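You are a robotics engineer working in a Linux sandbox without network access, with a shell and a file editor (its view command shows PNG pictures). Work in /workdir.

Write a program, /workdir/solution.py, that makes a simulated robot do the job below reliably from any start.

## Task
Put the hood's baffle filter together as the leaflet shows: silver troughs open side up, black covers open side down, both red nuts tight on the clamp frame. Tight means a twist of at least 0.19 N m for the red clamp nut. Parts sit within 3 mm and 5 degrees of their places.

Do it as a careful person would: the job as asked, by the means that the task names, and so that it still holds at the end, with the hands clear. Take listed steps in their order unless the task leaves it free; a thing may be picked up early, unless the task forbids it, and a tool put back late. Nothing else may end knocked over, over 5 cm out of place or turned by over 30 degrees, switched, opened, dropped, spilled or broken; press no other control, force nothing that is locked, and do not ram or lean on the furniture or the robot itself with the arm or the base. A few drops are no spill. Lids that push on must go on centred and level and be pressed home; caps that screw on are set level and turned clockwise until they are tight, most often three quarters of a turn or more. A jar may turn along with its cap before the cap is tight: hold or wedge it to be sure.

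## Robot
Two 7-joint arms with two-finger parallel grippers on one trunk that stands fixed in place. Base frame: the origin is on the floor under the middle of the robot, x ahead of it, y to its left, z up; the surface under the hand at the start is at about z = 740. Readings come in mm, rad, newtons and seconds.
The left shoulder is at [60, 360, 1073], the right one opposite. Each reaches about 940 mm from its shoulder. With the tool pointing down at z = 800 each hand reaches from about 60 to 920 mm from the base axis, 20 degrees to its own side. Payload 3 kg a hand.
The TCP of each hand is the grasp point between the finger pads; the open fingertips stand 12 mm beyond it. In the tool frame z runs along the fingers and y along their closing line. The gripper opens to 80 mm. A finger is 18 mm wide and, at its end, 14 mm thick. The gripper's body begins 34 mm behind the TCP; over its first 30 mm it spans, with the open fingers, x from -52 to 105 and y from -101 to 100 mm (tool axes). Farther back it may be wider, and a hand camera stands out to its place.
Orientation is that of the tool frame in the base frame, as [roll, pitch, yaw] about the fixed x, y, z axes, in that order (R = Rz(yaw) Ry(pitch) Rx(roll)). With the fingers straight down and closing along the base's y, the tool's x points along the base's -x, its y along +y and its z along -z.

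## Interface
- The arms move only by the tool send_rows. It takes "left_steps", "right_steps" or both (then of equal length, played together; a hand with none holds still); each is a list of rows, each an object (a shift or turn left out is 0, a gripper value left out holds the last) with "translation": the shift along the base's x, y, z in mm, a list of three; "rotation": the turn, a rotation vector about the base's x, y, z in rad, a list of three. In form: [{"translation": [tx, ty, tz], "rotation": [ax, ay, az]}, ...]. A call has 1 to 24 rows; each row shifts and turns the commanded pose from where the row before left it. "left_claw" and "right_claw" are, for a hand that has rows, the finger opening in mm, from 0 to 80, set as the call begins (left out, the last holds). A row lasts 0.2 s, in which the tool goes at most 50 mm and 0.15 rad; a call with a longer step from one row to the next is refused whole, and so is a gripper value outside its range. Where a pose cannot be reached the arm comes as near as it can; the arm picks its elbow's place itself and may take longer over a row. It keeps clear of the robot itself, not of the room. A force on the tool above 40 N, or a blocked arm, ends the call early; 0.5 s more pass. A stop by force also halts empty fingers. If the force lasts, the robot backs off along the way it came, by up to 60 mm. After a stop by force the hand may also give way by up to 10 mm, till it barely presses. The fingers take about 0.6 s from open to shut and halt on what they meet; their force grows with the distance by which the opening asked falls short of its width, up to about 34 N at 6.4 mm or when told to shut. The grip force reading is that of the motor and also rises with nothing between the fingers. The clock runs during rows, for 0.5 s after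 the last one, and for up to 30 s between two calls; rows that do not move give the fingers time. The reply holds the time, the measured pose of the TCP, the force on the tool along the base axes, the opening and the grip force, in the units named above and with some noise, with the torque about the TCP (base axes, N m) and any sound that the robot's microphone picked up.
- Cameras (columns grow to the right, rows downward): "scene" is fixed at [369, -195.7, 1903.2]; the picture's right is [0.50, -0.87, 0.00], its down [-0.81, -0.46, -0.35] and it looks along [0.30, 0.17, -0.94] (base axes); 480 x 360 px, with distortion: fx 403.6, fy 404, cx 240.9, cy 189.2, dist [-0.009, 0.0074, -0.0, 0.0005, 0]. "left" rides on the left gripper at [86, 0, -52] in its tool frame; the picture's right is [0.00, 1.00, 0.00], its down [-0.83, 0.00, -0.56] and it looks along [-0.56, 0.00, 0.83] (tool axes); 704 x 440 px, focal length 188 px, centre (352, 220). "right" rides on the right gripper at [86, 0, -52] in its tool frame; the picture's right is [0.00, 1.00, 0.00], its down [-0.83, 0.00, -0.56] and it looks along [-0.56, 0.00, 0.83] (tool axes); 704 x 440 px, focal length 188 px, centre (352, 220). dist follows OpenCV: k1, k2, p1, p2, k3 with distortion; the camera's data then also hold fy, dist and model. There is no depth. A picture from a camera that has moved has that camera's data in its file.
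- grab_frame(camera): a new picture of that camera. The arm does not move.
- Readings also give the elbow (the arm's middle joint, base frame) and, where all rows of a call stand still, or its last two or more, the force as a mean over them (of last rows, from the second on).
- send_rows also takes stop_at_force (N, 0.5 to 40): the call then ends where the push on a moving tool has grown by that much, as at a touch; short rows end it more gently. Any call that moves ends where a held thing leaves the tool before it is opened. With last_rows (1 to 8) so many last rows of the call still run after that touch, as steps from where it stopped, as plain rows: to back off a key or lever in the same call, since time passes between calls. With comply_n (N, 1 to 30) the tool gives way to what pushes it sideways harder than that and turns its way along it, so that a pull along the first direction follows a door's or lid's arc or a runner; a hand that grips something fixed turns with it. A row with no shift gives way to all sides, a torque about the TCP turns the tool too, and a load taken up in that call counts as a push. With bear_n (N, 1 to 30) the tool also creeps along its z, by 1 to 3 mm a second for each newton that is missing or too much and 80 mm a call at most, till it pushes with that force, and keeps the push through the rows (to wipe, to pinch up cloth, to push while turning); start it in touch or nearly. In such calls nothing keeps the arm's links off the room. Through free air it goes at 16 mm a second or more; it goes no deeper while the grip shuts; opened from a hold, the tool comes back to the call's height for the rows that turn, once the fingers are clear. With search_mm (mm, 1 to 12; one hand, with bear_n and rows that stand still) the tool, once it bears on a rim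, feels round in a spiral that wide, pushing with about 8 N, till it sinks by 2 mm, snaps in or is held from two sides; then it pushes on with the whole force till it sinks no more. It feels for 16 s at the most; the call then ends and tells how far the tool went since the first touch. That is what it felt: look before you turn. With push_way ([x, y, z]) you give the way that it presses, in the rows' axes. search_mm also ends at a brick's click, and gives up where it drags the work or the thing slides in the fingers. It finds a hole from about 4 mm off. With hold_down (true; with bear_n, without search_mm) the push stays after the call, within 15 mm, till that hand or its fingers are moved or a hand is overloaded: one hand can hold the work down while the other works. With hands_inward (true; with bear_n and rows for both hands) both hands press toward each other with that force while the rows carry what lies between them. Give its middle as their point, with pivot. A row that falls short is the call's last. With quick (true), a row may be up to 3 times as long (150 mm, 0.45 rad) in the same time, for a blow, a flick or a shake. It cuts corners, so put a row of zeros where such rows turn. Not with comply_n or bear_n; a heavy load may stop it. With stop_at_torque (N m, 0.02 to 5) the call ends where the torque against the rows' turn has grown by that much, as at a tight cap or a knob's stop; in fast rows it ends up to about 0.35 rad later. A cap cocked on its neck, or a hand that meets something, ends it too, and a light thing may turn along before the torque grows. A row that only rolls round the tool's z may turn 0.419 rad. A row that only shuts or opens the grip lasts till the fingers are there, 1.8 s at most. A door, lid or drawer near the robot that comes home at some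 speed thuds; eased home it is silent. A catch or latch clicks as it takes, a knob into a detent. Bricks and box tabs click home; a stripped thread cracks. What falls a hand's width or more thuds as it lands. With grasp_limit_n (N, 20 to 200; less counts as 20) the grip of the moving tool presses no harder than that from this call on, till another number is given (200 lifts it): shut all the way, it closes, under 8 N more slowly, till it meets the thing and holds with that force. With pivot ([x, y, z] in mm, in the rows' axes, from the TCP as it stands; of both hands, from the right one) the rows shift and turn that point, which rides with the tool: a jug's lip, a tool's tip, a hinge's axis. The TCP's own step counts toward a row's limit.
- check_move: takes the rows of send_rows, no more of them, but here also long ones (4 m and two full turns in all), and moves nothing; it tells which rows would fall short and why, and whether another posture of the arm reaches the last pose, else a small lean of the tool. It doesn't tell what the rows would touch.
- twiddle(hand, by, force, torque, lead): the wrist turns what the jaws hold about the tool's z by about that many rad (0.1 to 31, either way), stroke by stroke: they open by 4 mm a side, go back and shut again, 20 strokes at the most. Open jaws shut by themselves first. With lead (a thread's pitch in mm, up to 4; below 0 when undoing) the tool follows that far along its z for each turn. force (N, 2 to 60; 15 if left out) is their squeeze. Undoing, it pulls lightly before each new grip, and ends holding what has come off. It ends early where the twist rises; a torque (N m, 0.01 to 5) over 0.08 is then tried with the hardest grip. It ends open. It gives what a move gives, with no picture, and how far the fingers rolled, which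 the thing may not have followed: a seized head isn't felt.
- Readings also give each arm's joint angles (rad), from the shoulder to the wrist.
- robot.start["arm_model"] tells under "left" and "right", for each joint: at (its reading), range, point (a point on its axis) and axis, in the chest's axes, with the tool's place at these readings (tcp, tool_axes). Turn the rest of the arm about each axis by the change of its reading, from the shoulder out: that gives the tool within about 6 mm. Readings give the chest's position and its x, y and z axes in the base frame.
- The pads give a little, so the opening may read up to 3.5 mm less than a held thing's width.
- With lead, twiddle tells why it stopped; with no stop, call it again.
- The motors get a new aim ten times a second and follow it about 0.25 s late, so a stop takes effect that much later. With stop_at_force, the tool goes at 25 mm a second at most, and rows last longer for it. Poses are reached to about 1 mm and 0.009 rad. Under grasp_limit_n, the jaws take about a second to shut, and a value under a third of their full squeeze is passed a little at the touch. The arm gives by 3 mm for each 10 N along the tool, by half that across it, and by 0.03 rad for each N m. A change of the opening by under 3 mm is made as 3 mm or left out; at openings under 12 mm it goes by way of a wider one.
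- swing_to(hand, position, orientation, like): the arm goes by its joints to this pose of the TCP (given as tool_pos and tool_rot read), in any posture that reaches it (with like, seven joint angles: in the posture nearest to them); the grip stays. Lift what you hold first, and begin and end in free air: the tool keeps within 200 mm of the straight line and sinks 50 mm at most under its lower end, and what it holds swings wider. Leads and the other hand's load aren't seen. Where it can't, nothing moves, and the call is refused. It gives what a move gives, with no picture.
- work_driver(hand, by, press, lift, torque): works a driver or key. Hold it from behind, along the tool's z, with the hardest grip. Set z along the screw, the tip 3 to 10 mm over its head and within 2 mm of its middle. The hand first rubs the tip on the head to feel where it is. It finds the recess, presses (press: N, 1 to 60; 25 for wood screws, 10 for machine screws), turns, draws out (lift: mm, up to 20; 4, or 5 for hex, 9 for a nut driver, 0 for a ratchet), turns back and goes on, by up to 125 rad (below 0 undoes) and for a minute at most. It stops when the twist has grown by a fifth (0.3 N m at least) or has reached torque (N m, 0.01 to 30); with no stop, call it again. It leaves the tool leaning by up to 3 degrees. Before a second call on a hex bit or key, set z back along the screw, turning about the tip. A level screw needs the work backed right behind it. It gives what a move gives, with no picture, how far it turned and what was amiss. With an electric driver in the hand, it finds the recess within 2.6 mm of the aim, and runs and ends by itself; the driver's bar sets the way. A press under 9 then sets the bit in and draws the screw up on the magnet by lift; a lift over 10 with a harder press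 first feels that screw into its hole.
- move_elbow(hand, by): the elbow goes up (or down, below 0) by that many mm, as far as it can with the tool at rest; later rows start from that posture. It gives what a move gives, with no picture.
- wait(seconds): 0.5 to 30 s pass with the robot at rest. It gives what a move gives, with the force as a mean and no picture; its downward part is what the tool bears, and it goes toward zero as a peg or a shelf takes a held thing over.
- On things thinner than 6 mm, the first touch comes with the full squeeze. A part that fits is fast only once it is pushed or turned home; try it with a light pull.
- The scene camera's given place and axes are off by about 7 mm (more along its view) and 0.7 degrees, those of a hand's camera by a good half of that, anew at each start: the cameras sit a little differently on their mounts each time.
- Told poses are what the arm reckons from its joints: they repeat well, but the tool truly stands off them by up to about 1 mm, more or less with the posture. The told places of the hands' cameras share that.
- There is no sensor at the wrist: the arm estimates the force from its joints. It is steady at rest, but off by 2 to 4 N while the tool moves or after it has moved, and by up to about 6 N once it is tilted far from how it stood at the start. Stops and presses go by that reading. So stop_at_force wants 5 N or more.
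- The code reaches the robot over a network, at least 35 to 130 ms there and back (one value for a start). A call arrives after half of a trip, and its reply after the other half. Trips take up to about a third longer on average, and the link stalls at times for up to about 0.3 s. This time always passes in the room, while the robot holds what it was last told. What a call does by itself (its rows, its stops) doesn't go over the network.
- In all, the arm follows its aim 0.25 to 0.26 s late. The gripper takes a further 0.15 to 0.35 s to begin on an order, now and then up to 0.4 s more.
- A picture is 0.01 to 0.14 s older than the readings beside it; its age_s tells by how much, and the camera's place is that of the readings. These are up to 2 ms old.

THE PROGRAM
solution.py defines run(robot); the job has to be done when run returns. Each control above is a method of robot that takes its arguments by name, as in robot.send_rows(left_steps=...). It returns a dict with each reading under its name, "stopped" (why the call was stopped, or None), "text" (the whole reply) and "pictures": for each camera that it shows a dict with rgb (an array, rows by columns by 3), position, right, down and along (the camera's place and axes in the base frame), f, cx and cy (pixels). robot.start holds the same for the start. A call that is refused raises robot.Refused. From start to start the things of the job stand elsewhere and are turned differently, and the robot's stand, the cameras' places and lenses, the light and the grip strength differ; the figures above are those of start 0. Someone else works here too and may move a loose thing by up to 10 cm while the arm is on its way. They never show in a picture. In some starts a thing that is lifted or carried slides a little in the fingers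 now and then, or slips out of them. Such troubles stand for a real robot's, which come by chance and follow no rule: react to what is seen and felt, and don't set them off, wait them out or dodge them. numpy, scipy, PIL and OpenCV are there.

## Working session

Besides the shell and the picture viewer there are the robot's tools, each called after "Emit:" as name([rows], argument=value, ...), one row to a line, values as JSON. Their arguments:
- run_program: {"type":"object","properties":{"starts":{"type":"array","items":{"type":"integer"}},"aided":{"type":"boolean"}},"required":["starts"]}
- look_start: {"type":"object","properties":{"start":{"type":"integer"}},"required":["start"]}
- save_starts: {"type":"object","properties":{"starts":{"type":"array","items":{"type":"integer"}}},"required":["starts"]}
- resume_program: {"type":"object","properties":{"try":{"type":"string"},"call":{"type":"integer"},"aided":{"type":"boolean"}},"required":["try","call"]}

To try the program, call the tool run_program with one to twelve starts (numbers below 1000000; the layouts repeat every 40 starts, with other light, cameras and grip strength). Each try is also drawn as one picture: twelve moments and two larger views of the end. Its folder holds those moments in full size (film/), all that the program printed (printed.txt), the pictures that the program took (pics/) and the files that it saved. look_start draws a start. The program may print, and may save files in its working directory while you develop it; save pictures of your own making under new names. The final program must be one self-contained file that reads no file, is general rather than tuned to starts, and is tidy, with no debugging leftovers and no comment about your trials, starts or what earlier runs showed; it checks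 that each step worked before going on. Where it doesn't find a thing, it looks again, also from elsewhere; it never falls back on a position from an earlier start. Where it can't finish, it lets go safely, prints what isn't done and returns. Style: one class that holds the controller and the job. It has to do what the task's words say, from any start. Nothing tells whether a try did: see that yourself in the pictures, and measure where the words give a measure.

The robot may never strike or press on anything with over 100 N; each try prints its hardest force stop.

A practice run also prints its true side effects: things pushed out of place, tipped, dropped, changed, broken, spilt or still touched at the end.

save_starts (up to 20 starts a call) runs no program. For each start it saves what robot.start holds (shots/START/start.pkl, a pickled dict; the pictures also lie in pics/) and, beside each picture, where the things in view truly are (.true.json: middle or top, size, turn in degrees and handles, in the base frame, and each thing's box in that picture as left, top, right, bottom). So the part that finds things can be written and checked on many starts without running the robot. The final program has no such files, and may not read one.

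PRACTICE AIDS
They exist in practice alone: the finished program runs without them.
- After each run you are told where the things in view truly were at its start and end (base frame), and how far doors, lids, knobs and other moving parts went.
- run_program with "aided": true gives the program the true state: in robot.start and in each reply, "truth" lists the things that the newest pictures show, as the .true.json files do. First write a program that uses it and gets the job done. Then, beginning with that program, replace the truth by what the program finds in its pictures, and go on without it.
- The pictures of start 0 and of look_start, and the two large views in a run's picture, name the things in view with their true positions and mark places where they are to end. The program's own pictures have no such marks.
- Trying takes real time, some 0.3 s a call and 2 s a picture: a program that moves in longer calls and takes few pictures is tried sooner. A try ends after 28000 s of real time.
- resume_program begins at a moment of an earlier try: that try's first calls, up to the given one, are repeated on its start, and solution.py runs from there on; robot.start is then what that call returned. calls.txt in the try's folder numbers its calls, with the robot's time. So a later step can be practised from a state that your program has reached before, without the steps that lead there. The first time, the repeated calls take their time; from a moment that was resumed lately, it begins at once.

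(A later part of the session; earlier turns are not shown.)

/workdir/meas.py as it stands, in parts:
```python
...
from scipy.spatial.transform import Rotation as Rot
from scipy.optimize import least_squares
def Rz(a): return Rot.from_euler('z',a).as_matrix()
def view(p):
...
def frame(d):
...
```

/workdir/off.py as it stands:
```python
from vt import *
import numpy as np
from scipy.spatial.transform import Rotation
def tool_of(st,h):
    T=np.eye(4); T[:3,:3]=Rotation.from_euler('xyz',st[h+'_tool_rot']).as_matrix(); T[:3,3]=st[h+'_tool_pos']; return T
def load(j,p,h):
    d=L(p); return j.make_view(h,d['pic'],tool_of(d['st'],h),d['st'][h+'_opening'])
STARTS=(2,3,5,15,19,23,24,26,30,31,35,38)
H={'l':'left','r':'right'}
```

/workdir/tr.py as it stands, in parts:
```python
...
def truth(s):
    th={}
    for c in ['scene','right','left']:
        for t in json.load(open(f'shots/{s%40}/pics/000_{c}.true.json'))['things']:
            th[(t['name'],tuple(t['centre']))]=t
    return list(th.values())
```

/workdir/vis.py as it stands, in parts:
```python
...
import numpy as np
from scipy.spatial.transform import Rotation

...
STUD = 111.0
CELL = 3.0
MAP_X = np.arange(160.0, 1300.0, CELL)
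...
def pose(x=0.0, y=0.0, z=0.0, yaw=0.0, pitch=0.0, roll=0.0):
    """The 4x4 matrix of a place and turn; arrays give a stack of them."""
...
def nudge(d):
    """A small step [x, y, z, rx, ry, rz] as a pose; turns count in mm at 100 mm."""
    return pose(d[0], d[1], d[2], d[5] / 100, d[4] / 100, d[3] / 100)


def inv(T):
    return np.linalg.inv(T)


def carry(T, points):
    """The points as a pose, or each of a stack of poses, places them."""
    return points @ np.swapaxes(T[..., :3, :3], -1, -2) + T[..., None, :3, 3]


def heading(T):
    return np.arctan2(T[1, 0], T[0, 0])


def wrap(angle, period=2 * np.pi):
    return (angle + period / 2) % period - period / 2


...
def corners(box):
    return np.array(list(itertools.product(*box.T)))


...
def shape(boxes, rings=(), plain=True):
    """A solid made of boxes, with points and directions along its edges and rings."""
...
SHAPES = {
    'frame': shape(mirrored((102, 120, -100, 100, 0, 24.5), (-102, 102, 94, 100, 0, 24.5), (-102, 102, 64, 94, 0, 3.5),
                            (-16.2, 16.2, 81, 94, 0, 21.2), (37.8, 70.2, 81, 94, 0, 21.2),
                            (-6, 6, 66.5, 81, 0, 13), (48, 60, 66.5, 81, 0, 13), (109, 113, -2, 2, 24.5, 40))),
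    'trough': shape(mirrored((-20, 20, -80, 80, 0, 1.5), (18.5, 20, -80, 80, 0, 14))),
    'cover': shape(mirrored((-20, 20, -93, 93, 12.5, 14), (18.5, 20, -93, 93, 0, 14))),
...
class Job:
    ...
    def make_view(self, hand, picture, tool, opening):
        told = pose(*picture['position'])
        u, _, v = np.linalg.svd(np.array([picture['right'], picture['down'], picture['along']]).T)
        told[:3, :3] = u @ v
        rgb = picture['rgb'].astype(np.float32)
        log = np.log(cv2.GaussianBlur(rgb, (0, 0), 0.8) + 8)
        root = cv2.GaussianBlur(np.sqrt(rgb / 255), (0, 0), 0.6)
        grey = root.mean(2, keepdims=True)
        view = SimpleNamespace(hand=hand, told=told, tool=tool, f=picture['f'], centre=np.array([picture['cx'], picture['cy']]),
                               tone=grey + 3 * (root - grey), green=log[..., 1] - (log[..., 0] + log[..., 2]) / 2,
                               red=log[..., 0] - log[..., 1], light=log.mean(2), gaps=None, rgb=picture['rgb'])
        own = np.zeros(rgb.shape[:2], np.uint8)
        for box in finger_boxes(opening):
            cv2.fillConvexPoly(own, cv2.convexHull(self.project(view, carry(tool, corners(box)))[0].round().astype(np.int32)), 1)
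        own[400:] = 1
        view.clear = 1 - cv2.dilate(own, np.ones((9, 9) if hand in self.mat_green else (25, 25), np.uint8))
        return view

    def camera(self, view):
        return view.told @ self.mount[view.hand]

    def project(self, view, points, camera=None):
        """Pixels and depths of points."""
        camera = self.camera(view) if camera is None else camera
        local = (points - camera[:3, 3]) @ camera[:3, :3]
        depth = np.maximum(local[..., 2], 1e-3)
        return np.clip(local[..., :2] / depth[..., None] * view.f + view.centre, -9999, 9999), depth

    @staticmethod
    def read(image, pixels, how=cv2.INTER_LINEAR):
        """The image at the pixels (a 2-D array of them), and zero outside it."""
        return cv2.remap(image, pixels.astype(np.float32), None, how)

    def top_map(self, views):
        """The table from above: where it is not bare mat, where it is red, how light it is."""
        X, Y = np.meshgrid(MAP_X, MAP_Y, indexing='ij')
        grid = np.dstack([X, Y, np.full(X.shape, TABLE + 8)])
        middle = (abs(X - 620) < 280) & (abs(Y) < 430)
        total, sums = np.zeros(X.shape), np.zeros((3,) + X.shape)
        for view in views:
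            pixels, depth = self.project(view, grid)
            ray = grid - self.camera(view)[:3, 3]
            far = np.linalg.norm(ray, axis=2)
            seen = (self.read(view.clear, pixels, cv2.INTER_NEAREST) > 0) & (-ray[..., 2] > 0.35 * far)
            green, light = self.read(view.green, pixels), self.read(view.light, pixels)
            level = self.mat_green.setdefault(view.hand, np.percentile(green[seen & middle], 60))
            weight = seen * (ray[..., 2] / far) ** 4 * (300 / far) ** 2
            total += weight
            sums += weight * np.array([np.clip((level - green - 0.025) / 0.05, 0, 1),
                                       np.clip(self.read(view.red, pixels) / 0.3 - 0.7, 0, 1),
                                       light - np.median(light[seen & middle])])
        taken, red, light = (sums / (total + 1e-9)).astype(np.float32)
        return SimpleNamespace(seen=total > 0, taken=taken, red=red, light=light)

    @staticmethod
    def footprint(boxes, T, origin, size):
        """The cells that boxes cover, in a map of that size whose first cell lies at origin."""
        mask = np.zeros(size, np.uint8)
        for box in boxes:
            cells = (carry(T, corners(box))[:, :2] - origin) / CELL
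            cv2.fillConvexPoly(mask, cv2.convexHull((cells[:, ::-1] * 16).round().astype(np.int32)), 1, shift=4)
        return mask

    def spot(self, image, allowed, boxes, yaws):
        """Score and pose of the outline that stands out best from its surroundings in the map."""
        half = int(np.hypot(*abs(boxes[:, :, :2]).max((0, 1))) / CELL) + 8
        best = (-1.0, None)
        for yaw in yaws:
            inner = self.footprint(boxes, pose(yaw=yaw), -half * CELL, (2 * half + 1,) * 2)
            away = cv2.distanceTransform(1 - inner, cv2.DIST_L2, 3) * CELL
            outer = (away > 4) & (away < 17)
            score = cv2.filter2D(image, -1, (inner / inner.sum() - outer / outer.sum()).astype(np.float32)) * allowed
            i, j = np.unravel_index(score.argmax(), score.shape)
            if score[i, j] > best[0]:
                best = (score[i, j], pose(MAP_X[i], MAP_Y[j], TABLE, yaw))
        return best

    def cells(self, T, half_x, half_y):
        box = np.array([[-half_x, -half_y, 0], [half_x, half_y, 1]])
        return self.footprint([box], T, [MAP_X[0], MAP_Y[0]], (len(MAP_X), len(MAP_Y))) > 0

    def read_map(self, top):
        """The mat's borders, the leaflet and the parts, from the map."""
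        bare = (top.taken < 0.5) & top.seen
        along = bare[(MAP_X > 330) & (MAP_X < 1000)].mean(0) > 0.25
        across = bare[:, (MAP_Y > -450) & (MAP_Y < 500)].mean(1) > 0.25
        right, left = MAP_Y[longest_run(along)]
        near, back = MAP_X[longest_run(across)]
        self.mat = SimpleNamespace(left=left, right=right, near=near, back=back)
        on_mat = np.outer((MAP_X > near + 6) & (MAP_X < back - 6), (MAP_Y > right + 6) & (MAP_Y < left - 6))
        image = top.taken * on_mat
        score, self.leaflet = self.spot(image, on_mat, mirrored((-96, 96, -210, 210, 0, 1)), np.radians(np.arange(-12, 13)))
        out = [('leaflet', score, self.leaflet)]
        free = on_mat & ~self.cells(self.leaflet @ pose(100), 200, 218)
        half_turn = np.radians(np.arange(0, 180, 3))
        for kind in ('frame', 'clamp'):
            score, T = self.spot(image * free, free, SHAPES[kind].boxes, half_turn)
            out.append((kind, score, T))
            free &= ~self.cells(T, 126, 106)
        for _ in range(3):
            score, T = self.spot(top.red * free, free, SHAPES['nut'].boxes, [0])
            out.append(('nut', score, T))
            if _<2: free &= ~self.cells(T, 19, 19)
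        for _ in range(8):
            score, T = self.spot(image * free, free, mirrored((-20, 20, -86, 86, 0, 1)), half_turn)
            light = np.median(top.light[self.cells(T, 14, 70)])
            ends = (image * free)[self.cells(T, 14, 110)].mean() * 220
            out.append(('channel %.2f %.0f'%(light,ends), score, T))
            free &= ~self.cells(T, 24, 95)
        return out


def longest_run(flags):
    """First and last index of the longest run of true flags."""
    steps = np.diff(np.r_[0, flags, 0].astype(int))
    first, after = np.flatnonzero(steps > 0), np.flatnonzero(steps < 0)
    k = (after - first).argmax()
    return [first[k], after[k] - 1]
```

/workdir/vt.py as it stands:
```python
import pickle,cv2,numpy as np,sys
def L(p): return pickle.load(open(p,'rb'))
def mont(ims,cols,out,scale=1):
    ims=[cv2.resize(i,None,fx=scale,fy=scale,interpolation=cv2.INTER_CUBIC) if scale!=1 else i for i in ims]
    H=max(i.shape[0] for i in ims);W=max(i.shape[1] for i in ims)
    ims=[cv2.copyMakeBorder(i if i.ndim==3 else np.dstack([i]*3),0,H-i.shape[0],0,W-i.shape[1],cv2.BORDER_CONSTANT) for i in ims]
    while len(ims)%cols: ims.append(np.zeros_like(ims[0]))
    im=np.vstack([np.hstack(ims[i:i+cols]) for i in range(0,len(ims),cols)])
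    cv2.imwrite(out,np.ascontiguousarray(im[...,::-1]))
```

```bash
cd /workdir; python - <<'E'
s=open('vis.py').read()
s=s.replace("for kind in ('frame', 'clamp'):","for kind in ('clamp', 'frame'):")
s=s.replace("tone=grey + 3 * (root - grey),","tone=grey + 2.5 * cv2.GaussianBlur(root - grey, (0, 0), 0.7),")
new='''
    @staticmethod
    def edge_gaps(view):
        """For eight directions of the normal, each pixel's distance to the nearest such edge."""
        if view.gaps is None:
            gx, gy = (cv2.Sobel(view.tone, -1, *d) / 8 for d in ((1, 0), (0, 1)))
            xx, xy, yy = (cv2.GaussianBlur((a * b).sum(2), (0, 0), 1.2) for a, b in ((gx, gx), (gx, gy), (gy, gy)))
            normal = np.arctan2(2 * xy, xx - yy) / 2
            cos, sin = np.cos(normal), np.sin(normal)
            slope = np.linalg.norm(gx * cos[..., None] + gy * sin[..., None], axis=2) * 4000
            floor = max(60, 3 * np.median(slope))
            edges = cv2.Canny((slope * cos).astype(np.int16), (slope * sin).astype(np.int16), floor, 1.8 * floor, L2gradient=True) > 0
            view.edges = edges
            view.gaps = np.array([cv2.distanceTransform(1 - (edges & (abs(wrap(normal - k * np.pi / 8, np.pi)) < 0.33)).astype(np.uint8),
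                                                        cv2.DIST_L2, 5) for k in range(8)])
        return view.gaps

    @staticmethod
    def blocked(boxes, T, points, eye):
        """Which points the boxes at pose T hide from the eye."""
        start, eye = carry(inv(T), points), carry(inv(T), eye[None])
        ray = eye - start + 1e-9
        a = (boxes[:, 0] + 0.05 - start[:, None]) / ray[:, None]
        b = (boxes[:, 1] - 0.05 - start[:, None]) / ray[:, None]
        enter, leave = np.minimum(a, b).max(2), np.maximum(a, b).min(2)
        return ((enter < leave) & (leave > 1e-3) & (enter < 1)).any(1)

    def outline(self, view, kind, T, others):
        """The shape's edge points that the view shows, with their pixels, normals and pixels per mm."""
        form = SHAPES[kind]
        points = carry(T, form.points)
        pixels, depth = self.project(view, points)
        shown = np.flatnonzero(self.read(view.clear, pixels[None], cv2.INTER_NEAREST)[0])
        eye = self.camera(view)[:3, 3]
        for other, place in [(kind, T), *others]:
            shown = shown[~self.blocked(SHAPES[other].boxes, place, points[shown], eye)]
        way = self.project(view, points[shown] + form.ways[shown] @ T[:3, :3].T)[0] - pixels[shown]
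        length = np.linalg.norm(way, axis=1) + 1e-9
        return SimpleNamespace(points=form.points[shown], pixels=pixels[shown], normals=way[:, ::-1] * [-1, 1] / length[:, None],
                               scale=view.f / depth[shown], weight=np.minimum(3 * length, 3))

    def match(self, view, kind, poses, others, slack):
        """For each pose, the share of the outline that lies within about slack mm of an edge."""
        line = self.outline(view, kind, poses[len(poses) // 2], others)
        if len(line.points) < 12:
            return np.zeros(len(poses))
        keep = np.random.default_rng(0).permutation(len(line.points))[:400]
        way = np.round(np.arctan2(line.normals[keep, 1], line.normals[keep, 0]) / (np.pi / 8)).astype(int) % 8
        reach = np.maximum(slack * line.scale[keep], 1.0)
        gaps, scores = self.edge_gaps(view), []
        for first in range(0, len(poses), 2000):
            pixels = self.project(view, carry(poses[first:first + 2000], line.points[keep]))[0]
            u, v = np.moveaxis(np.clip(pixels + 0.5, 0, np.array(gaps.shape[:0:-1]) - 1).astype(int), -1, 0)
            scores.append(np.exp(-0.5 * (gaps[way, v, u] / reach) ** 2).mean(1))
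        return np.concatenate(scores)

    def search(self, view, kind, T, others, step, **spans):
        """The best of a grid of poses about T; spans are in mm (turns: mm at 100 mm) along its own axes."""
        axes = [np.arange(-int(span / step), int(span / step) + 1) * (step if name in 'xyz' else step / 100) for name, span in spans.items()]
        poses = T @ pose(**dict(zip(spans, (a.ravel() for a in np.meshgrid(*axes)))))
        return poses[self.match(view, kind, poses, others, 0.7 * step).argmax()]

    def edge_offsets(self, view, line, reach):
        """How far along its normal each outline point has its edge, and whether it has one."""
        steps = np.arange(-reach - 1, reach + 1.01, 0.25)
        across = line.pixels[:, None] + steps[:, None] * line.normals[:, None]
        along = (line.normals[:, ::-1] * [-1, 1])[:, None]
        profile = sum(self.read(view.tone, across + k * along, cv2.INTER_CUBIC) for k in (-2, -1, 0, 1, 2)) / 5
        slope = np.linalg.norm(profile[:, 4:] - profile[:, :-4], axis=2)
        before, here, after, steps = slope[:, :-2], slope[:, 1:-1], slope[:, 2:], steps[3:-3]
        worth = ((here > before) & (here >= after) & (here > 0.022)) * np.sqrt(here) * np.exp(-2 * (steps / reach) ** 2)
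        best = (np.arange(len(worth)), worth.argmax(1))
        fine = (before - after)[best] / np.minimum((before - 2 * here + after)[best], -1e-9) / 8
        return steps[best[1]] + np.clip(fine, -0.2, 0.2), worth[best] > 0

    def refine(self, views, kind, T, others, sigma, calibrate=False):
        """Fits the pose, and if asked the camera's mount, to the edges. Returns it with the share of edges met."""
        hand = views[0].hand
        prior = 1 / np.r_[sigma, [4, 4, 4, 1, 1, 1] if calibrate else [1e-4] * 6] ** 2
        start, mount, x, share = T, self.mount[hand], np.zeros(12), 0.0
        for reach in (8, 6, 4, 4, 3, 3, 2, 2, 1.5, 1.5) if calibrate else (4, 3, 2, 2, 1.5, 1.5):
            H, g, met = np.diag(prior), -prior * x, []
            for view in views:
                line = self.outline(view, kind, T, others)
                if len(line.points) < 12:
                    return start, 0.0
                offset, found = self.edge_offsets(view, line, reach)
                moved = [self.project(view, carry(start @ nudge(d[:6]), line.points), view.told @ mount @ nudge(d[6:]))[0]
                         for d in x + 0.01 * np.eye(12)]
                J = ((np.array(moved) - line.pixels) * line.normals).sum(2).T / 0.01
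                weight = 0.1 * found * line.weight / (1 + (4 * offset / reach) ** 2)
                H, g = H + J.T @ (J * weight[:, None]), g + J.T @ (weight * offset)
                met.append(np.average(found & (abs(offset) < np.maximum(0.7, 0.4 * line.scale)), weights=line.weight))
            x = x + np.linalg.solve(H, g)
            T, self.mount[hand], share = start @ nudge(x[:6]), mount @ nudge(x[6:]), min(met)
        self.sd = np.sqrt(np.diag(np.linalg.inv(H)))
        return T, share


def longest_run'''
s=s.replace("\n\ndef longest_run",new)
open('vis.py','w').write(s)
E
cat >> off.py <<'E'
def draw(j,v,items,others=(),s=2,edges=False):
    from vis import carry
    im=v.rgb.copy()
    if edges: j.edge_gaps(v); im[v.edges]=(0,255,255)
    im[v.clear==0]//=2
    im=cv2.resize(im,None,fx=s,fy=s,interpolation=cv2.INTER_CUBIC)
    for k,T in items:
        for a in j.outline(v,k,T,[o for o in [*items,*others] if o[1] is not T]).pixels: cv2.circle(im,tuple(np.round((a+.5)*s-.5).astype(int)),0 if s<2 else 1,(255,0,0),-1)
    return im[::-1,::-1]
def txt(T):
    e=np.degrees(Rotation.from_matrix(T[:3,:3]).as_euler('xyz')); return '(%.1f %.1f %.1f | y%.2f p%.2f r%.2f)'%(*T[:3,3],e[2],e[1],e[0])
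E
cat > a.py <<'E'
from off import *; from vis import *
import time
FLAT=[5,5,.01,.01,.01,5]; ims=[]; cal={}
for s in STARTS:
    j=Job(); F=[t for t in L(f'runs/019_start{s}/truth.pkl') if t['name']=='filter frame'][0]
    T0=pose(F['centre'][0]+5,F['centre'][1]-6,740,np.radians(F['yaw']+2))
    for h in 'lr':
        j.mat_green[H[h]]=.13; t=time.time()
        V=[load(j,f'runs/019_start{s}/f{h}{k}.pkl',H[h]) for k in range(3)]
        Ts=[j.search(v,'frame',T0,[],2,x=22,y=22,yaw=10) for v in V]
        T=pose(*np.mean([a[:3,3] for a in Ts],0),heading(Ts[1]))
        T,sh=j.refine(V,'frame',T,[],FLAT,True); m=j.mount[H[h]]; sd=j.sd
        print(s,h,F['centre'][:2],F['yaw'],txt(T),'%.2f'%sh,'mount',txt(m),sd[6:].round(2),'%.1fs'%(time.time()-t)); cal[s,H[h]]=m; cal[s,h]=T
        r=[j.refine([v],'frame',T,[],FLAT) for v in V]
        print('      ',[((a[:2,3]-T[:2,3]).round(2).tolist(),round(100*(heading(a)-heading(T)),2),round(b,2)) for a,b in r])
        if s in(19,30): ims+=[draw(j,V[1],[('frame',T)],s=1,edges=True),draw(j,V[0],[('frame',T)],s=1)]
mont(ims,2,'v/a.png',1.2); pickle.dump(cal,open('cal.pkl','wb'))
E
time python a.py | sed 's/np.float64//g'
```

```text
2 l [549.0, 77.0] 6.0 (549.7 77.5 740.0 | y6.30 p-0.00 r-0.00) 0.76 mount (-0.4 4.2 -8.1 | y-0.01 p0.01 r0.44) [0.88 0.36 0.09 0.17 0.55 0.8 ] 1.2s
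       [([-0.02, 0.02], (-0.08), (0.84)), ([0.17, 0.02], (0.08), (0.83)), ([-0.02, 0.03], (-0.06), (0.78))]
2 r [549.0, 77.0] 6.0 (549.1 77.3 740.0 | y5.90 p0.00 r-0.00) 0.72 mount (2.8 0.3 0.3 | y0.06 p0.22 r0.53) [0.86 0.34 0.08 0.16 0.55 0.8 ] 1.1s
       [([-0.06, 0.06], (0.07), (0.82)), ([0.2, -0.01], (-0.04), (0.78)), ([-0.11, -0.02], (0.01), (0.72))]
3 l [754.0, 149.0] -169.0 (753.2 150.0 740.0 | y-169.63 p0.00 r-0.00) 0.75 mount (3.9 0.7 -0.4 | y0.07 p0.32 r-0.12) [0.86 0.32 0.08 0.15 0.55 0.8 ] 1.2s
       [([0.08, 0.51], (0.15), (0.8)), ([-0.21, -0.2], (-0.13), (0.79)), ([0.02, 0.11], (-0.06), (0.78))]
3 r [754.0, 149.0] -169.0 (753.7 149.4 740.0 | y-169.30 p0.00 r-0.00) 0.80 mount (-1.4 2.3 -3.4 | y0.08 p0.05 r0.19) [0.82 0.25 0.09 0.11 0.53 0.77] 1.1s
       [([0.01, 0.02], (-0.0), (0.82)), ([0.09, -0.11], (-0.07), (0.85)), ([-0.05, -0.0], (0.02), (0.8))]
5 l [632.0, -70.0] -12.0 (633.1 -69.2 740.0 | y-12.35 p0.00 r-0.00) 0.42 mount (-1.3 -1.3 4.1 | y0.40 p0.45 r-0.30) [0.87 0.33 0.11 0.16 0.55 0.8 ] 1.2s
       [([0.19, 0.42], (0.11), (0.62)), ([-0.34, -0.06], (0.28), (0.6)), ([-1.25, 0.16], (0.26), (0.53))]
5 r [632.0, -70.0] -12.0 (631.6 -69.6 740.0 | y-12.69 p0.00 r-0.00) 0.79 mount (-0.3 3.9 0.9 | y0.29 p0.42 r-0.17) [0.82 0.33 0.08 0.16 0.54 0.8 ] 1.1s
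       [([0.02, 0.09], (0.07), (0.84)), ([0.03, -0.05], (0.02), (0.82)), ([-0.04, -0.01], (-0.06), (0.8))]
15 l [760.0, 170.0] 3.0 (760.0 169.4 740.0 | y2.70 p-0.00 r-0.00) 0.76 mount (2.0 -0.6 -6.4 | y-0.07 p0.02 r-0.03) [0.91 0.28 0.08 0.13 0.55 0.79] 1.1s
       [([0.06, 0.01], (0.03), (0.9)), ([0.04, -0.11], (-0.08), (0.83)), ([0.08, 0.27], (0.11), (0.88))]
15 r [760.0, 170.0] 3.0 (760.6 169.6 740.0 | y2.63 p-0.00 r-0.00) 0.40 mount (0.5 3.6 0.7 | y0.00 p0.05 r-0.14) [0.79 0.26 0.13 0.11 0.52 0.77] 1.1s
       [([-0.05, 0.22], (-0.01), (0.4)), ([-0.67, 0.34], (-0.01), (0.59)), ([0.17, -0.03], (0.08), (0.75))]
19 l [655.0, 39.0] -85.0 (654.0 39.2 740.0 | y-84.93 p-0.00 r0.00) 0.46 mount (0.0 -1.2 1.0 | y0.50 p0.73 r-0.50) [0.89 0.45 0.11 0.21 0.55 0.8 ] 1.1s
       [([-0.1, 0.03], (0.25), (0.54)), ([-0.47, -0.04], (0.29), (0.43)), ([0.33, -0.16], (0.08), (0.45))]
19 r [655.0, 39.0] -85.0 (655.5 40.0 740.0 | y-85.01 p0.00 r-0.00) 0.63 mount (-0.7 -1.0 5.5 | y-0.15 p-0.25 r0.56) [0.85 0.32 0.08 0.16 0.55 0.8 ] 1.1s
       [([0.08, 0.07], (0.06), (0.77)), ([-0.2, -0.11], (-0.08), (0.68)), ([-0.12, 0.07], (-0.01), (0.67))]
23 l [735.0, -58.0] -168.0 (737.8 -58.0 740.0 | y-167.83 p0.00 r-0.00) 0.27 mount (7.3 0.2 -3.8 | y-1.14 p-1.33 r-0.10) [0.89 0.61 0.21 0.27 0.55 0.8 ] 1.2s
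       [([-0.54, 0.02], (-0.1), (0.28)), ([-1.89, -0.88], (-0.67), (0.46)), ([-0.04, 0.13], (-0.27), (0.36))]
23 r [735.0, -58.0] -168.0 (734.8 -58.5 740.0 | y-168.38 p0.00 r-0.00) 0.41 mount (5.4 1.5 2.9 | y-0.62 p-0.63 r1.02) [0.9  0.36 0.12 0.19 0.56 0.8 ] 1.1s
       [([0.4, -0.0], (0.04), (0.48)), ([-0.16, -0.38], (-0.47), (0.53)), ([0.82, 0.36], (0.01), (0.5))]
24 l [686.0, 2.0] -92.0 (686.4 2.0 740.0 | y-91.43 p-0.00 r0.00) 0.78 mount (-0.2 -1.9 -5.2 | y-0.12 p0.04 r0.04) [0.91 0.33 0.08 0.16 0.55 0.79] 1.2s
       [([-0.01, -0.46], (-0.04), (0.81)), ([-0.16, 0.44], (-0.1), (0.87)), ([0.19, 0.21], (-0.18), (0.83))]
24 r [686.0, 2.0] -92.0 (686.6 2.1 740.0 | y-91.95 p-0.00 r0.00) 0.80 mount (2.0 -0.7 -3.9 | y0.23 p0.26 r-0.03) [0.89 0.33 0.08 0.16 0.55 0.79] 1.2s
       [([0.08, -0.27], (0.05), (0.79)), ([-0.3, -0.16], (0.14), (0.88)), ([0.12, 0.45], (0.04), (0.8))]
26 l [526.0, 145.0] 2.0 (526.0 145.8 740.0 | y1.77 p-0.00 r0.00) 0.48 mount (-3.0 5.7 -1.7 | y-0.05 p-0.35 r-0.11) [0.86 0.34 0.1  0.16 0.55 0.8 ] 1.1s
       [([0.38, 0.44], (0.01), (0.8)), ([-0.03, -0.07], (0.02), (0.79)), ([-0.04, -1.02], (0.15), (0.76))]
26 r [526.0, 145.0] 2.0 (526.2 144.8 740.0 | y1.91 p-0.00 r-0.00) 0.77 mount (-2.2 2.5 -6.1 | y0.06 p-0.05 r0.30) [0.87 0.36 0.09 0.17 0.54 0.79] 1.2s
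       [([0.2, -0.01], (-0.01), (0.8)), ([0.09, 0.04], (0.03), (0.79)), ([-0.05, -0.08], (-0.06), (0.76))]
30 l [647.0, 124.0] -176.0 (646.3 124.2 740.0 | y-176.32 p-0.00 r-0.00) 0.85 mount (0.4 -1.0 -0.7 | y0.35 p0.55 r0.18) [0.87 0.29 0.07 0.14 0.54 0.8 ] 1.2s
       [([-0.07, -0.01], (0.06), (0.89)), ([0.05, 0.03], (-0.1), (0.83)), ([-0.01, -0.02], (-0.0), (0.85))]
30 r [647.0, 124.0] -176.0 (645.8 123.3 740.0 | y-175.77 p0.00 r-0.00) 0.46 mount (1.1 5.1 2.1 | y-0.05 p-0.12 r0.28) [0.83 0.44 0.11 0.21 0.55 0.8 ] 1.1s
       [([-0.07, 1.71], (0.06), (0.46)), ([-0.63, 0.0], (0.08), (0.82)), ([0.86, -0.18], (0.31), (0.54))]
31 l [628.0, 90.0] -10.0 (627.9 89.8 740.0 | y-10.03 p-0.00 r-0.00) 0.79 mount (0.0 -3.2 -0.5 | y0.05 p0.04 r0.26) [0.9  0.25 0.07 0.12 0.55 0.79] 1.1s
       [([0.01, -0.02], (0.01), (0.87)), ([-0.01, 0.02], (0.04), (0.86)), ([0.06, -0.01], (-0.03), (0.8))]
31 r [628.0, 90.0] -10.0 (627.7 90.6 740.0 | y-9.73 p-0.00 r-0.00) 0.27 mount (0.1 0.5 3.2 | y-0.37 p-0.60 r0.77) [0.86 0.45 0.11 0.21 0.55 0.8 ] 1.1s
       [([1.15, 1.0], (0.36), (0.53)), ([-0.52, -0.03], (0.12), (0.66)), ([-0.15, -0.17], (-0.16), (0.45))]
35 l [682.0, 147.0] 173.0 (682.6 145.7 740.0 | y172.20 p0.00 r0.00) 0.72 mount (-0.5 -3.4 4.7 | y0.21 p0.23 r-0.55) [0.88 0.23 0.08 0.12 0.55 0.8 ] 1.1s
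       [([-0.0, 0.2], (0.03), (0.74)), ([0.26, -0.13], (-0.03), (0.7)), ([-0.12, -0.04], (-0.08), (0.74))]
35 r [682.0, 147.0] 173.0 (682.7 146.6 740.0 | y172.74 p0.00 r-0.00) 0.44 mount (0.2 3.7 -2.7 | y-0.00 p-0.04 r-0.30) [0.84 0.34 0.1  0.14 0.54 0.79] 1.1s
       [([-1.64, 0.32], (0.17), (0.56)), ([-1.63, 0.16], (0.05), (0.66)), ([0.01, -0.14], (0.21), (0.73))]
38 l [739.0, 184.0] 178.0 (739.7 184.2 740.0 | y177.61 p0.00 r0.00) 0.72 mount (-1.4 4.7 -0.7 | y0.08 p0.06 r0.20) [0.85 0.25 0.08 0.12 0.55 0.8 ] 1.1s
       [([-0.01, 0.3], (-0.08), (0.81)), ([0.01, -0.02], (-0.03), (0.81)), ([-0.05, -0.36], (0.04), (0.76))]
38 r [739.0, 184.0] 178.0 (740.4 183.4 740.0 | y177.44 p0.00 r0.00) 0.81 mount (2.1 -2.2 0.5 | y0.04 p0.16 r0.25) [0.83 0.19 0.08 0.08 0.52 0.77] 1.1s
       [([0.01, 0.0], (0.03), (0.89)), ([-0.0, -0.02], (0.01), (0.81)), ([0.0, 0.03], (-0.04), (0.87))]
real	0m33.197s
user	0m32.031s
sys	0m1.440s
```

View /workdir/v/a.png

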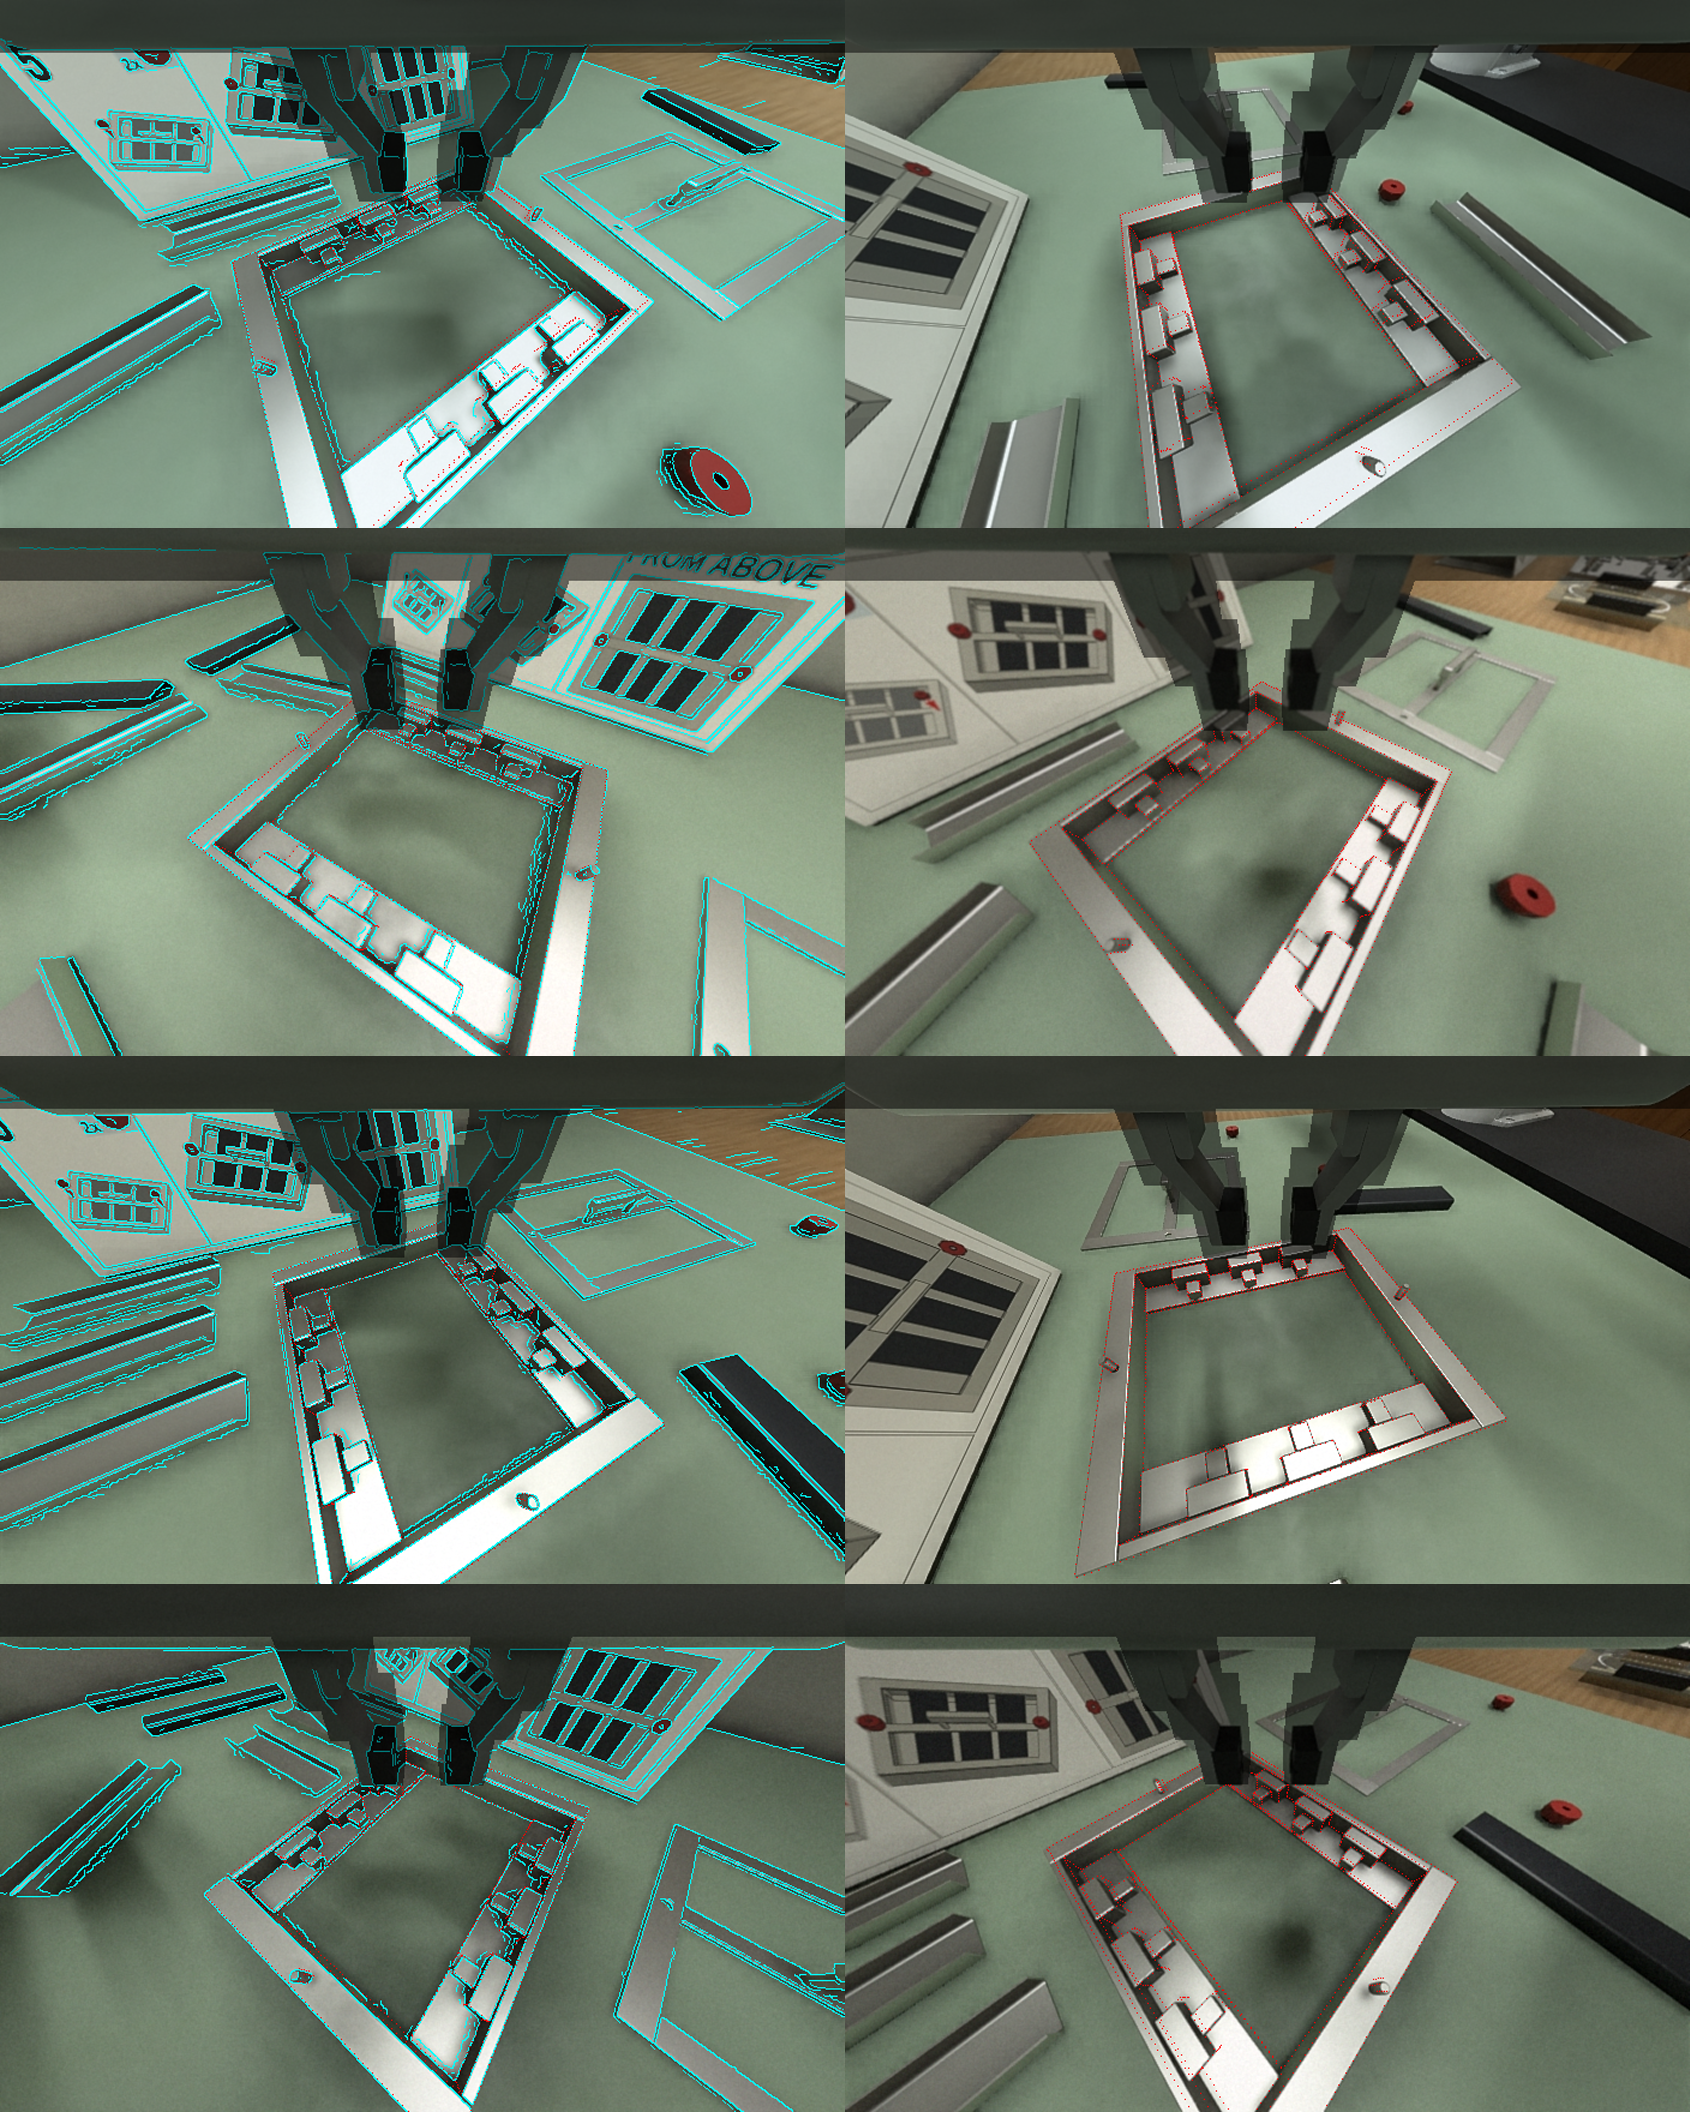

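```bash
cd /workdir; python - <<'E'
s=open('vis.py').read()
s=s.replace("from scipy.spatial","from scipy.optimize import least_squares\nfrom scipy.spatial")
new='''
    def fit_mount(self, views, frame):
        """Finds how the camera sits on its mount from views of the frame. Returns the frame and the share of edges met."""
        hand = views[0].hand
        self.mount[hand] = np.eye(4)
        marks, seen = corners(np.array([[-100, -100, 0], [100, 100, 25]])), []
        for view in views:
            T = self.search(view, 'frame', frame, [], 4, x=32, y=32, z=12, yaw=12)
            T = self.search(view, 'frame', T, [], 1.5, x=5, y=5, z=5, yaw=3)
            T = self.refine([view], 'frame', T, [], [5, 5, 5, 1.5, 1.5, 5])[0]
            seen.append(carry(inv(view.told) @ T, marks))

        def misfit(x):
            wanted = carry(frame @ pose(x[0], x[1], 0, x[2] / 100), marks)
            found = [carry(view.told @ nudge(x[3:]), points) for view, points in zip(views, seen)]
            return np.r_[(found - wanted).ravel(), x[3:] / [4, 4, 4, 1, 1, 1]]

        x = least_squares(misfit, np.zeros(9)).x
        self.mount[hand] = nudge(x[3:])
        return self.refine(views, 'frame', frame @ pose(x[0], x[1], 0, x[2] / 100), [], FLAT, calibrate=True)


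def longest_run'''
s=s.replace("\n\ndef longest_run",new).replace("CELL = 3.0","FLAT = [5, 5, 0.01, 0.01, 0.01, 5]\nCELL = 3.0").replace("for reach in (8, 6, 4, 4, 3, 3, 2, 2, 1.5, 1.5) if calibrate else (4, 3, 2, 2, 1.5, 1.5):","for reach in (5, 4, 3, 2, 2, 1.5, 1.5):")
open('vis.py','w').write(s)
s=open('a.py').read()
s=s.replace("""        Ts=[j.search(v,'frame',T0,[],2,x=22,y=22,yaw=10) for v in V]
        T=pose(*np.mean([a[:3,3] for a in Ts],0),heading(Ts[1]))
        T,sh=j.refine(V,'frame',T,[],FLAT,True);""","        T,sh=j.fit_mount(V,T0);").replace(",sd[6:].round(2)","").replace("print('      ',","print('      ',").replace("round(100*(heading(a)-heading(T)),2),round(b,2))","float(round(100*(heading(a)-heading(T)),2)),float(round(b,2)))")
open('a.py','w').write(s)
E
time python a.py | sed 's/np.float64//g; s/ | y/ y/g; s/p-*0.00 r-*0.00//' | paste - -
```

```text
2 l [549.0, 77.0] 6.0 (549.7 77.5 740.0 y6.26 ) 0.78 mount (-0.5 4.5 -8.2 y0.03 p0.04 r0.50) 2.3s	       [([-0.02, 0.05], -0.08, 0.83), ([0.1, 0.0], 0.1, 0.84), ([-0.08, -0.03], -0.06, 0.79)]
2 r [549.0, 77.0] 6.0 (549.1 77.3 740.0 y5.91 ) 0.73 mount (2.8 0.4 0.3 y0.05 p0.22 r0.56) 2.5s	       [([-0.06, 0.06], 0.07, 0.82), ([0.19, -0.02], -0.05, 0.78), ([-0.12, -0.04], 0.01, 0.72)]
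3 l [754.0, 149.0] -169.0 (753.3 150.3 740.0 y-169.61 ) 0.77 mount (4.4 1.1 -0.2 y0.03 p0.24 r-0.06) 2.4s	       [([0.16, 0.15], 0.07, 0.87), ([-0.02, -0.33], -0.1, 0.78), ([-0.13, 0.11], -0.1, 0.79)]
3 r [754.0, 149.0] -169.0 (753.7 149.4 740.0 y-169.29 ) 0.80 mount (-1.4 2.3 -3.4 y0.08 p0.05 r0.21) 2.1s	       [([0.0, 0.03], -0.0, 0.81), ([0.08, -0.12], -0.09, 0.85), ([-0.05, 0.0], 0.02, 0.8)]
5 l [632.0, -70.0] -12.0 (632.5 -70.4 740.0 y-12.12 ) 0.79 mount (0.4 2.5 6.4 y0.01 p0.13 r0.29) 2.3s	       [([-0.14, -0.0], -0.04, 0.88), ([-0.06, 0.24], 0.12, 0.82), ([0.16, -0.12], 0.05, 0.84)]
5 r [632.0, -70.0] -12.0 (631.6 -69.6 740.0 y-12.71 ) 0.80 mount (-0.3 3.9 0.9 y0.32 p0.42 r-0.18) 2.3s	       [([0.02, 0.05], 0.06, 0.83), ([0.03, -0.06], 0.0, 0.81), ([-0.07, 0.03], -0.08, 0.81)]
15 l [760.0, 170.0] 3.0 (760.1 169.6 740.0 y2.74 ) 0.77 mount (2.1 -0.7 -6.6 y-0.08 p0.00 r-0.03) 2.3s	       [([0.08, 0.04], -0.01, 0.89), ([-0.09, -0.14], -0.13, 0.83), ([-0.09, 0.08], 0.1, 0.87)]
15 r [760.0, 170.0] 3.0 (760.2 170.3 740.0 y2.82 ) 0.70 mount (1.7 3.2 3.1 y-0.32 p-0.36 r-0.19) 2.1s	       [([0.05, -0.01], 0.03, 0.8), ([-0.36, 0.05], -0.1, 0.75), ([0.12, 0.03], -0.0, 0.73)]
19 l [655.0, 39.0] -85.0 (654.3 39.3 740.0 y-84.86 ) 0.79 mount (3.7 1.7 4.4 y0.21 p0.43 r0.01) 2.1s	       [([0.16, -0.03], 0.12, 0.81), ([-0.12, -0.13], -0.02, 0.84), ([0.04, 0.17], -0.14, 0.82)]
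19 r [655.0, 39.0] -85.0 (655.5 40.1 740.0 y-84.96 ) 0.70 mount (-0.4 -0.7 5.6 y-0.25 p-0.34 r0.69) 2.3s	       [([0.1, 0.03], 0.12, 0.76), ([-0.26, -0.18], -0.03, 0.73), ([0.01, 0.08], -0.05, 0.69)]
23 l [735.0, -58.0] -168.0 (736.0 -58.0 740.0 y-168.01 ) 0.64 mount (3.9 4.0 -8.9 y-0.13 p0.10 r0.36) 2.2s	       [([0.2, -0.0], 0.18, 0.65), ([-0.27, -0.4], -0.13, 0.79), ([0.04, 0.11], -0.1, 0.73)]
23 r [735.0, -58.0] -168.0 (735.5 -58.1 740.0 y-168.26 ) 0.82 mount (4.6 -2.8 5.6 y-0.09 p0.05 r0.04) 2.1s	       [([0.14, 0.09], 0.06, 0.84), ([-0.05, -0.15], -0.17, 0.83), ([-0.04, 0.06], 0.04, 0.82)]
24 l [686.0, 2.0] -92.0 (686.3 2.1 740.0 y-91.48 ) 0.78 mount (-0.3 -1.9 -5.4 y-0.09 p0.05 r0.07) 2.3s	       [([0.07, -0.45], 0.01, 0.81), ([-0.26, 0.42], -0.06, 0.87), ([0.21, 0.05], -0.22, 0.79)]
24 r [686.0, 2.0] -92.0 (686.6 1.9 740.0 y-91.76 ) 0.78 mount (3.0 -1.1 -4.4 y0.00 p0.10 r-0.08) 2.2s	       [([0.09, 0.08], 0.16, 0.81), ([-0.04, -0.17], -0.02, 0.81), ([0.03, 0.15], -0.06, 0.81)]
26 l [526.0, 145.0] 2.0 (526.4 145.4 740.0 y1.84 ) 0.75 mount (-3.8 6.9 -1.4 y-0.00 p-0.13 r-0.01) 2.2s	       [([-0.1, 0.04], -0.08, 0.83), ([0.33, 0.04], -0.0, 0.78), ([-0.05, -0.1], 0.03, 0.74)]
26 r [526.0, 145.0] 2.0 (526.2 144.7 740.0 y1.87 ) 0.74 mount (-2.5 2.8 -6.3 y0.11 p-0.01 r0.40) 2.1s	       [([0.01, 0.03], 0.01, 0.84), ([0.03, -0.02], 0.04, 0.79), ([-0.02, 0.03], -0.07, 0.76)]
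30 l [647.0, 124.0] -176.0 (646.2 124.2 740.0 y-176.27 ) 0.86 mount (0.6 -0.6 -0.9 y0.34 p0.54 r0.30) 2.2s	       [([-0.12, -0.01], 0.08, 0.89), ([0.05, 0.05], -0.07, 0.87), ([0.01, -0.04], -0.05, 0.86)]
30 r [647.0, 124.0] -176.0 (646.7 124.6 740.0 y-175.70 ) 0.62 mount (0.1 6.0 3.6 y0.09 p0.07 r0.12) 2.2s	       [([0.27, 0.14], -0.09, 0.79), ([-0.03, -0.4], -0.19, 0.78), ([-0.4, 0.16], 0.24, 0.7)]
31 l [628.0, 90.0] -10.0 (627.9 89.8 740.0 y-10.02 ) 0.80 mount (-0.0 -3.1 -0.5 y0.04 p0.05 r0.27) 2.2s	       [([0.0, -0.01], 0.02, 0.87), ([0.02, 0.02], 0.03, 0.86), ([0.04, -0.01], -0.03, 0.8)]
31 r [628.0, 90.0] -10.0 (628.5 90.0 740.0 y-9.85 ) 0.68 mount (-4.9 -0.7 4.8 y0.19 p-0.00 r0.25) 2.2s	       [([0.25, 0.1], 0.03, 0.79), ([0.09, -0.47], -0.01, 0.78), ([-0.27, 0.17], -0.12, 0.78)]
35 l [682.0, 147.0] 173.0 (682.7 145.7 740.0 y172.24 ) 0.72 mount (-0.5 -3.4 4.7 y0.18 p0.24 r-0.57) 2.3s	       [([0.0, 0.17], 0.04, 0.74), ([0.32, -0.14], -0.03, 0.69), ([-0.12, 0.0], -0.08, 0.74)]
35 r [682.0, 147.0] 173.0 (681.9 147.6 740.0 y172.98 ) 0.81 mount (-0.7 5.6 -3.1 y0.25 p0.33 r-0.25) 2.0s	       [([-0.12, -0.01], 0.08, 0.85), ([-0.16, 0.17], -0.02, 0.82), ([0.03, -0.07], -0.08, 0.81)]
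38 l [739.0, 184.0] 178.0 (739.7 184.2 740.0 y177.59 ) 0.77 mount (-1.2 5.3 -0.3 y0.06 p0.04 r0.30) 2.0s	       [([-0.02, 0.01], -0.05, 0.86), ([0.26, -0.01], 0.01, 0.82), ([-0.02, -0.01], 0.03, 0.77)]
38 r [739.0, 184.0] 178.0 (740.4 183.5 740.0 y177.47 ) 0.81 mount (2.0 -2.2 0.5 y0.02 p0.17 r0.25) 2.0s	       [([0.01, 0.01], 0.03, 0.89), ([-0.01, -0.02], 0.02, 0.81), ([0.01, 0.01], -0.05, 0.87)]
real	1m1.210s
user	0m56.946s
sys	0m3.496s
```

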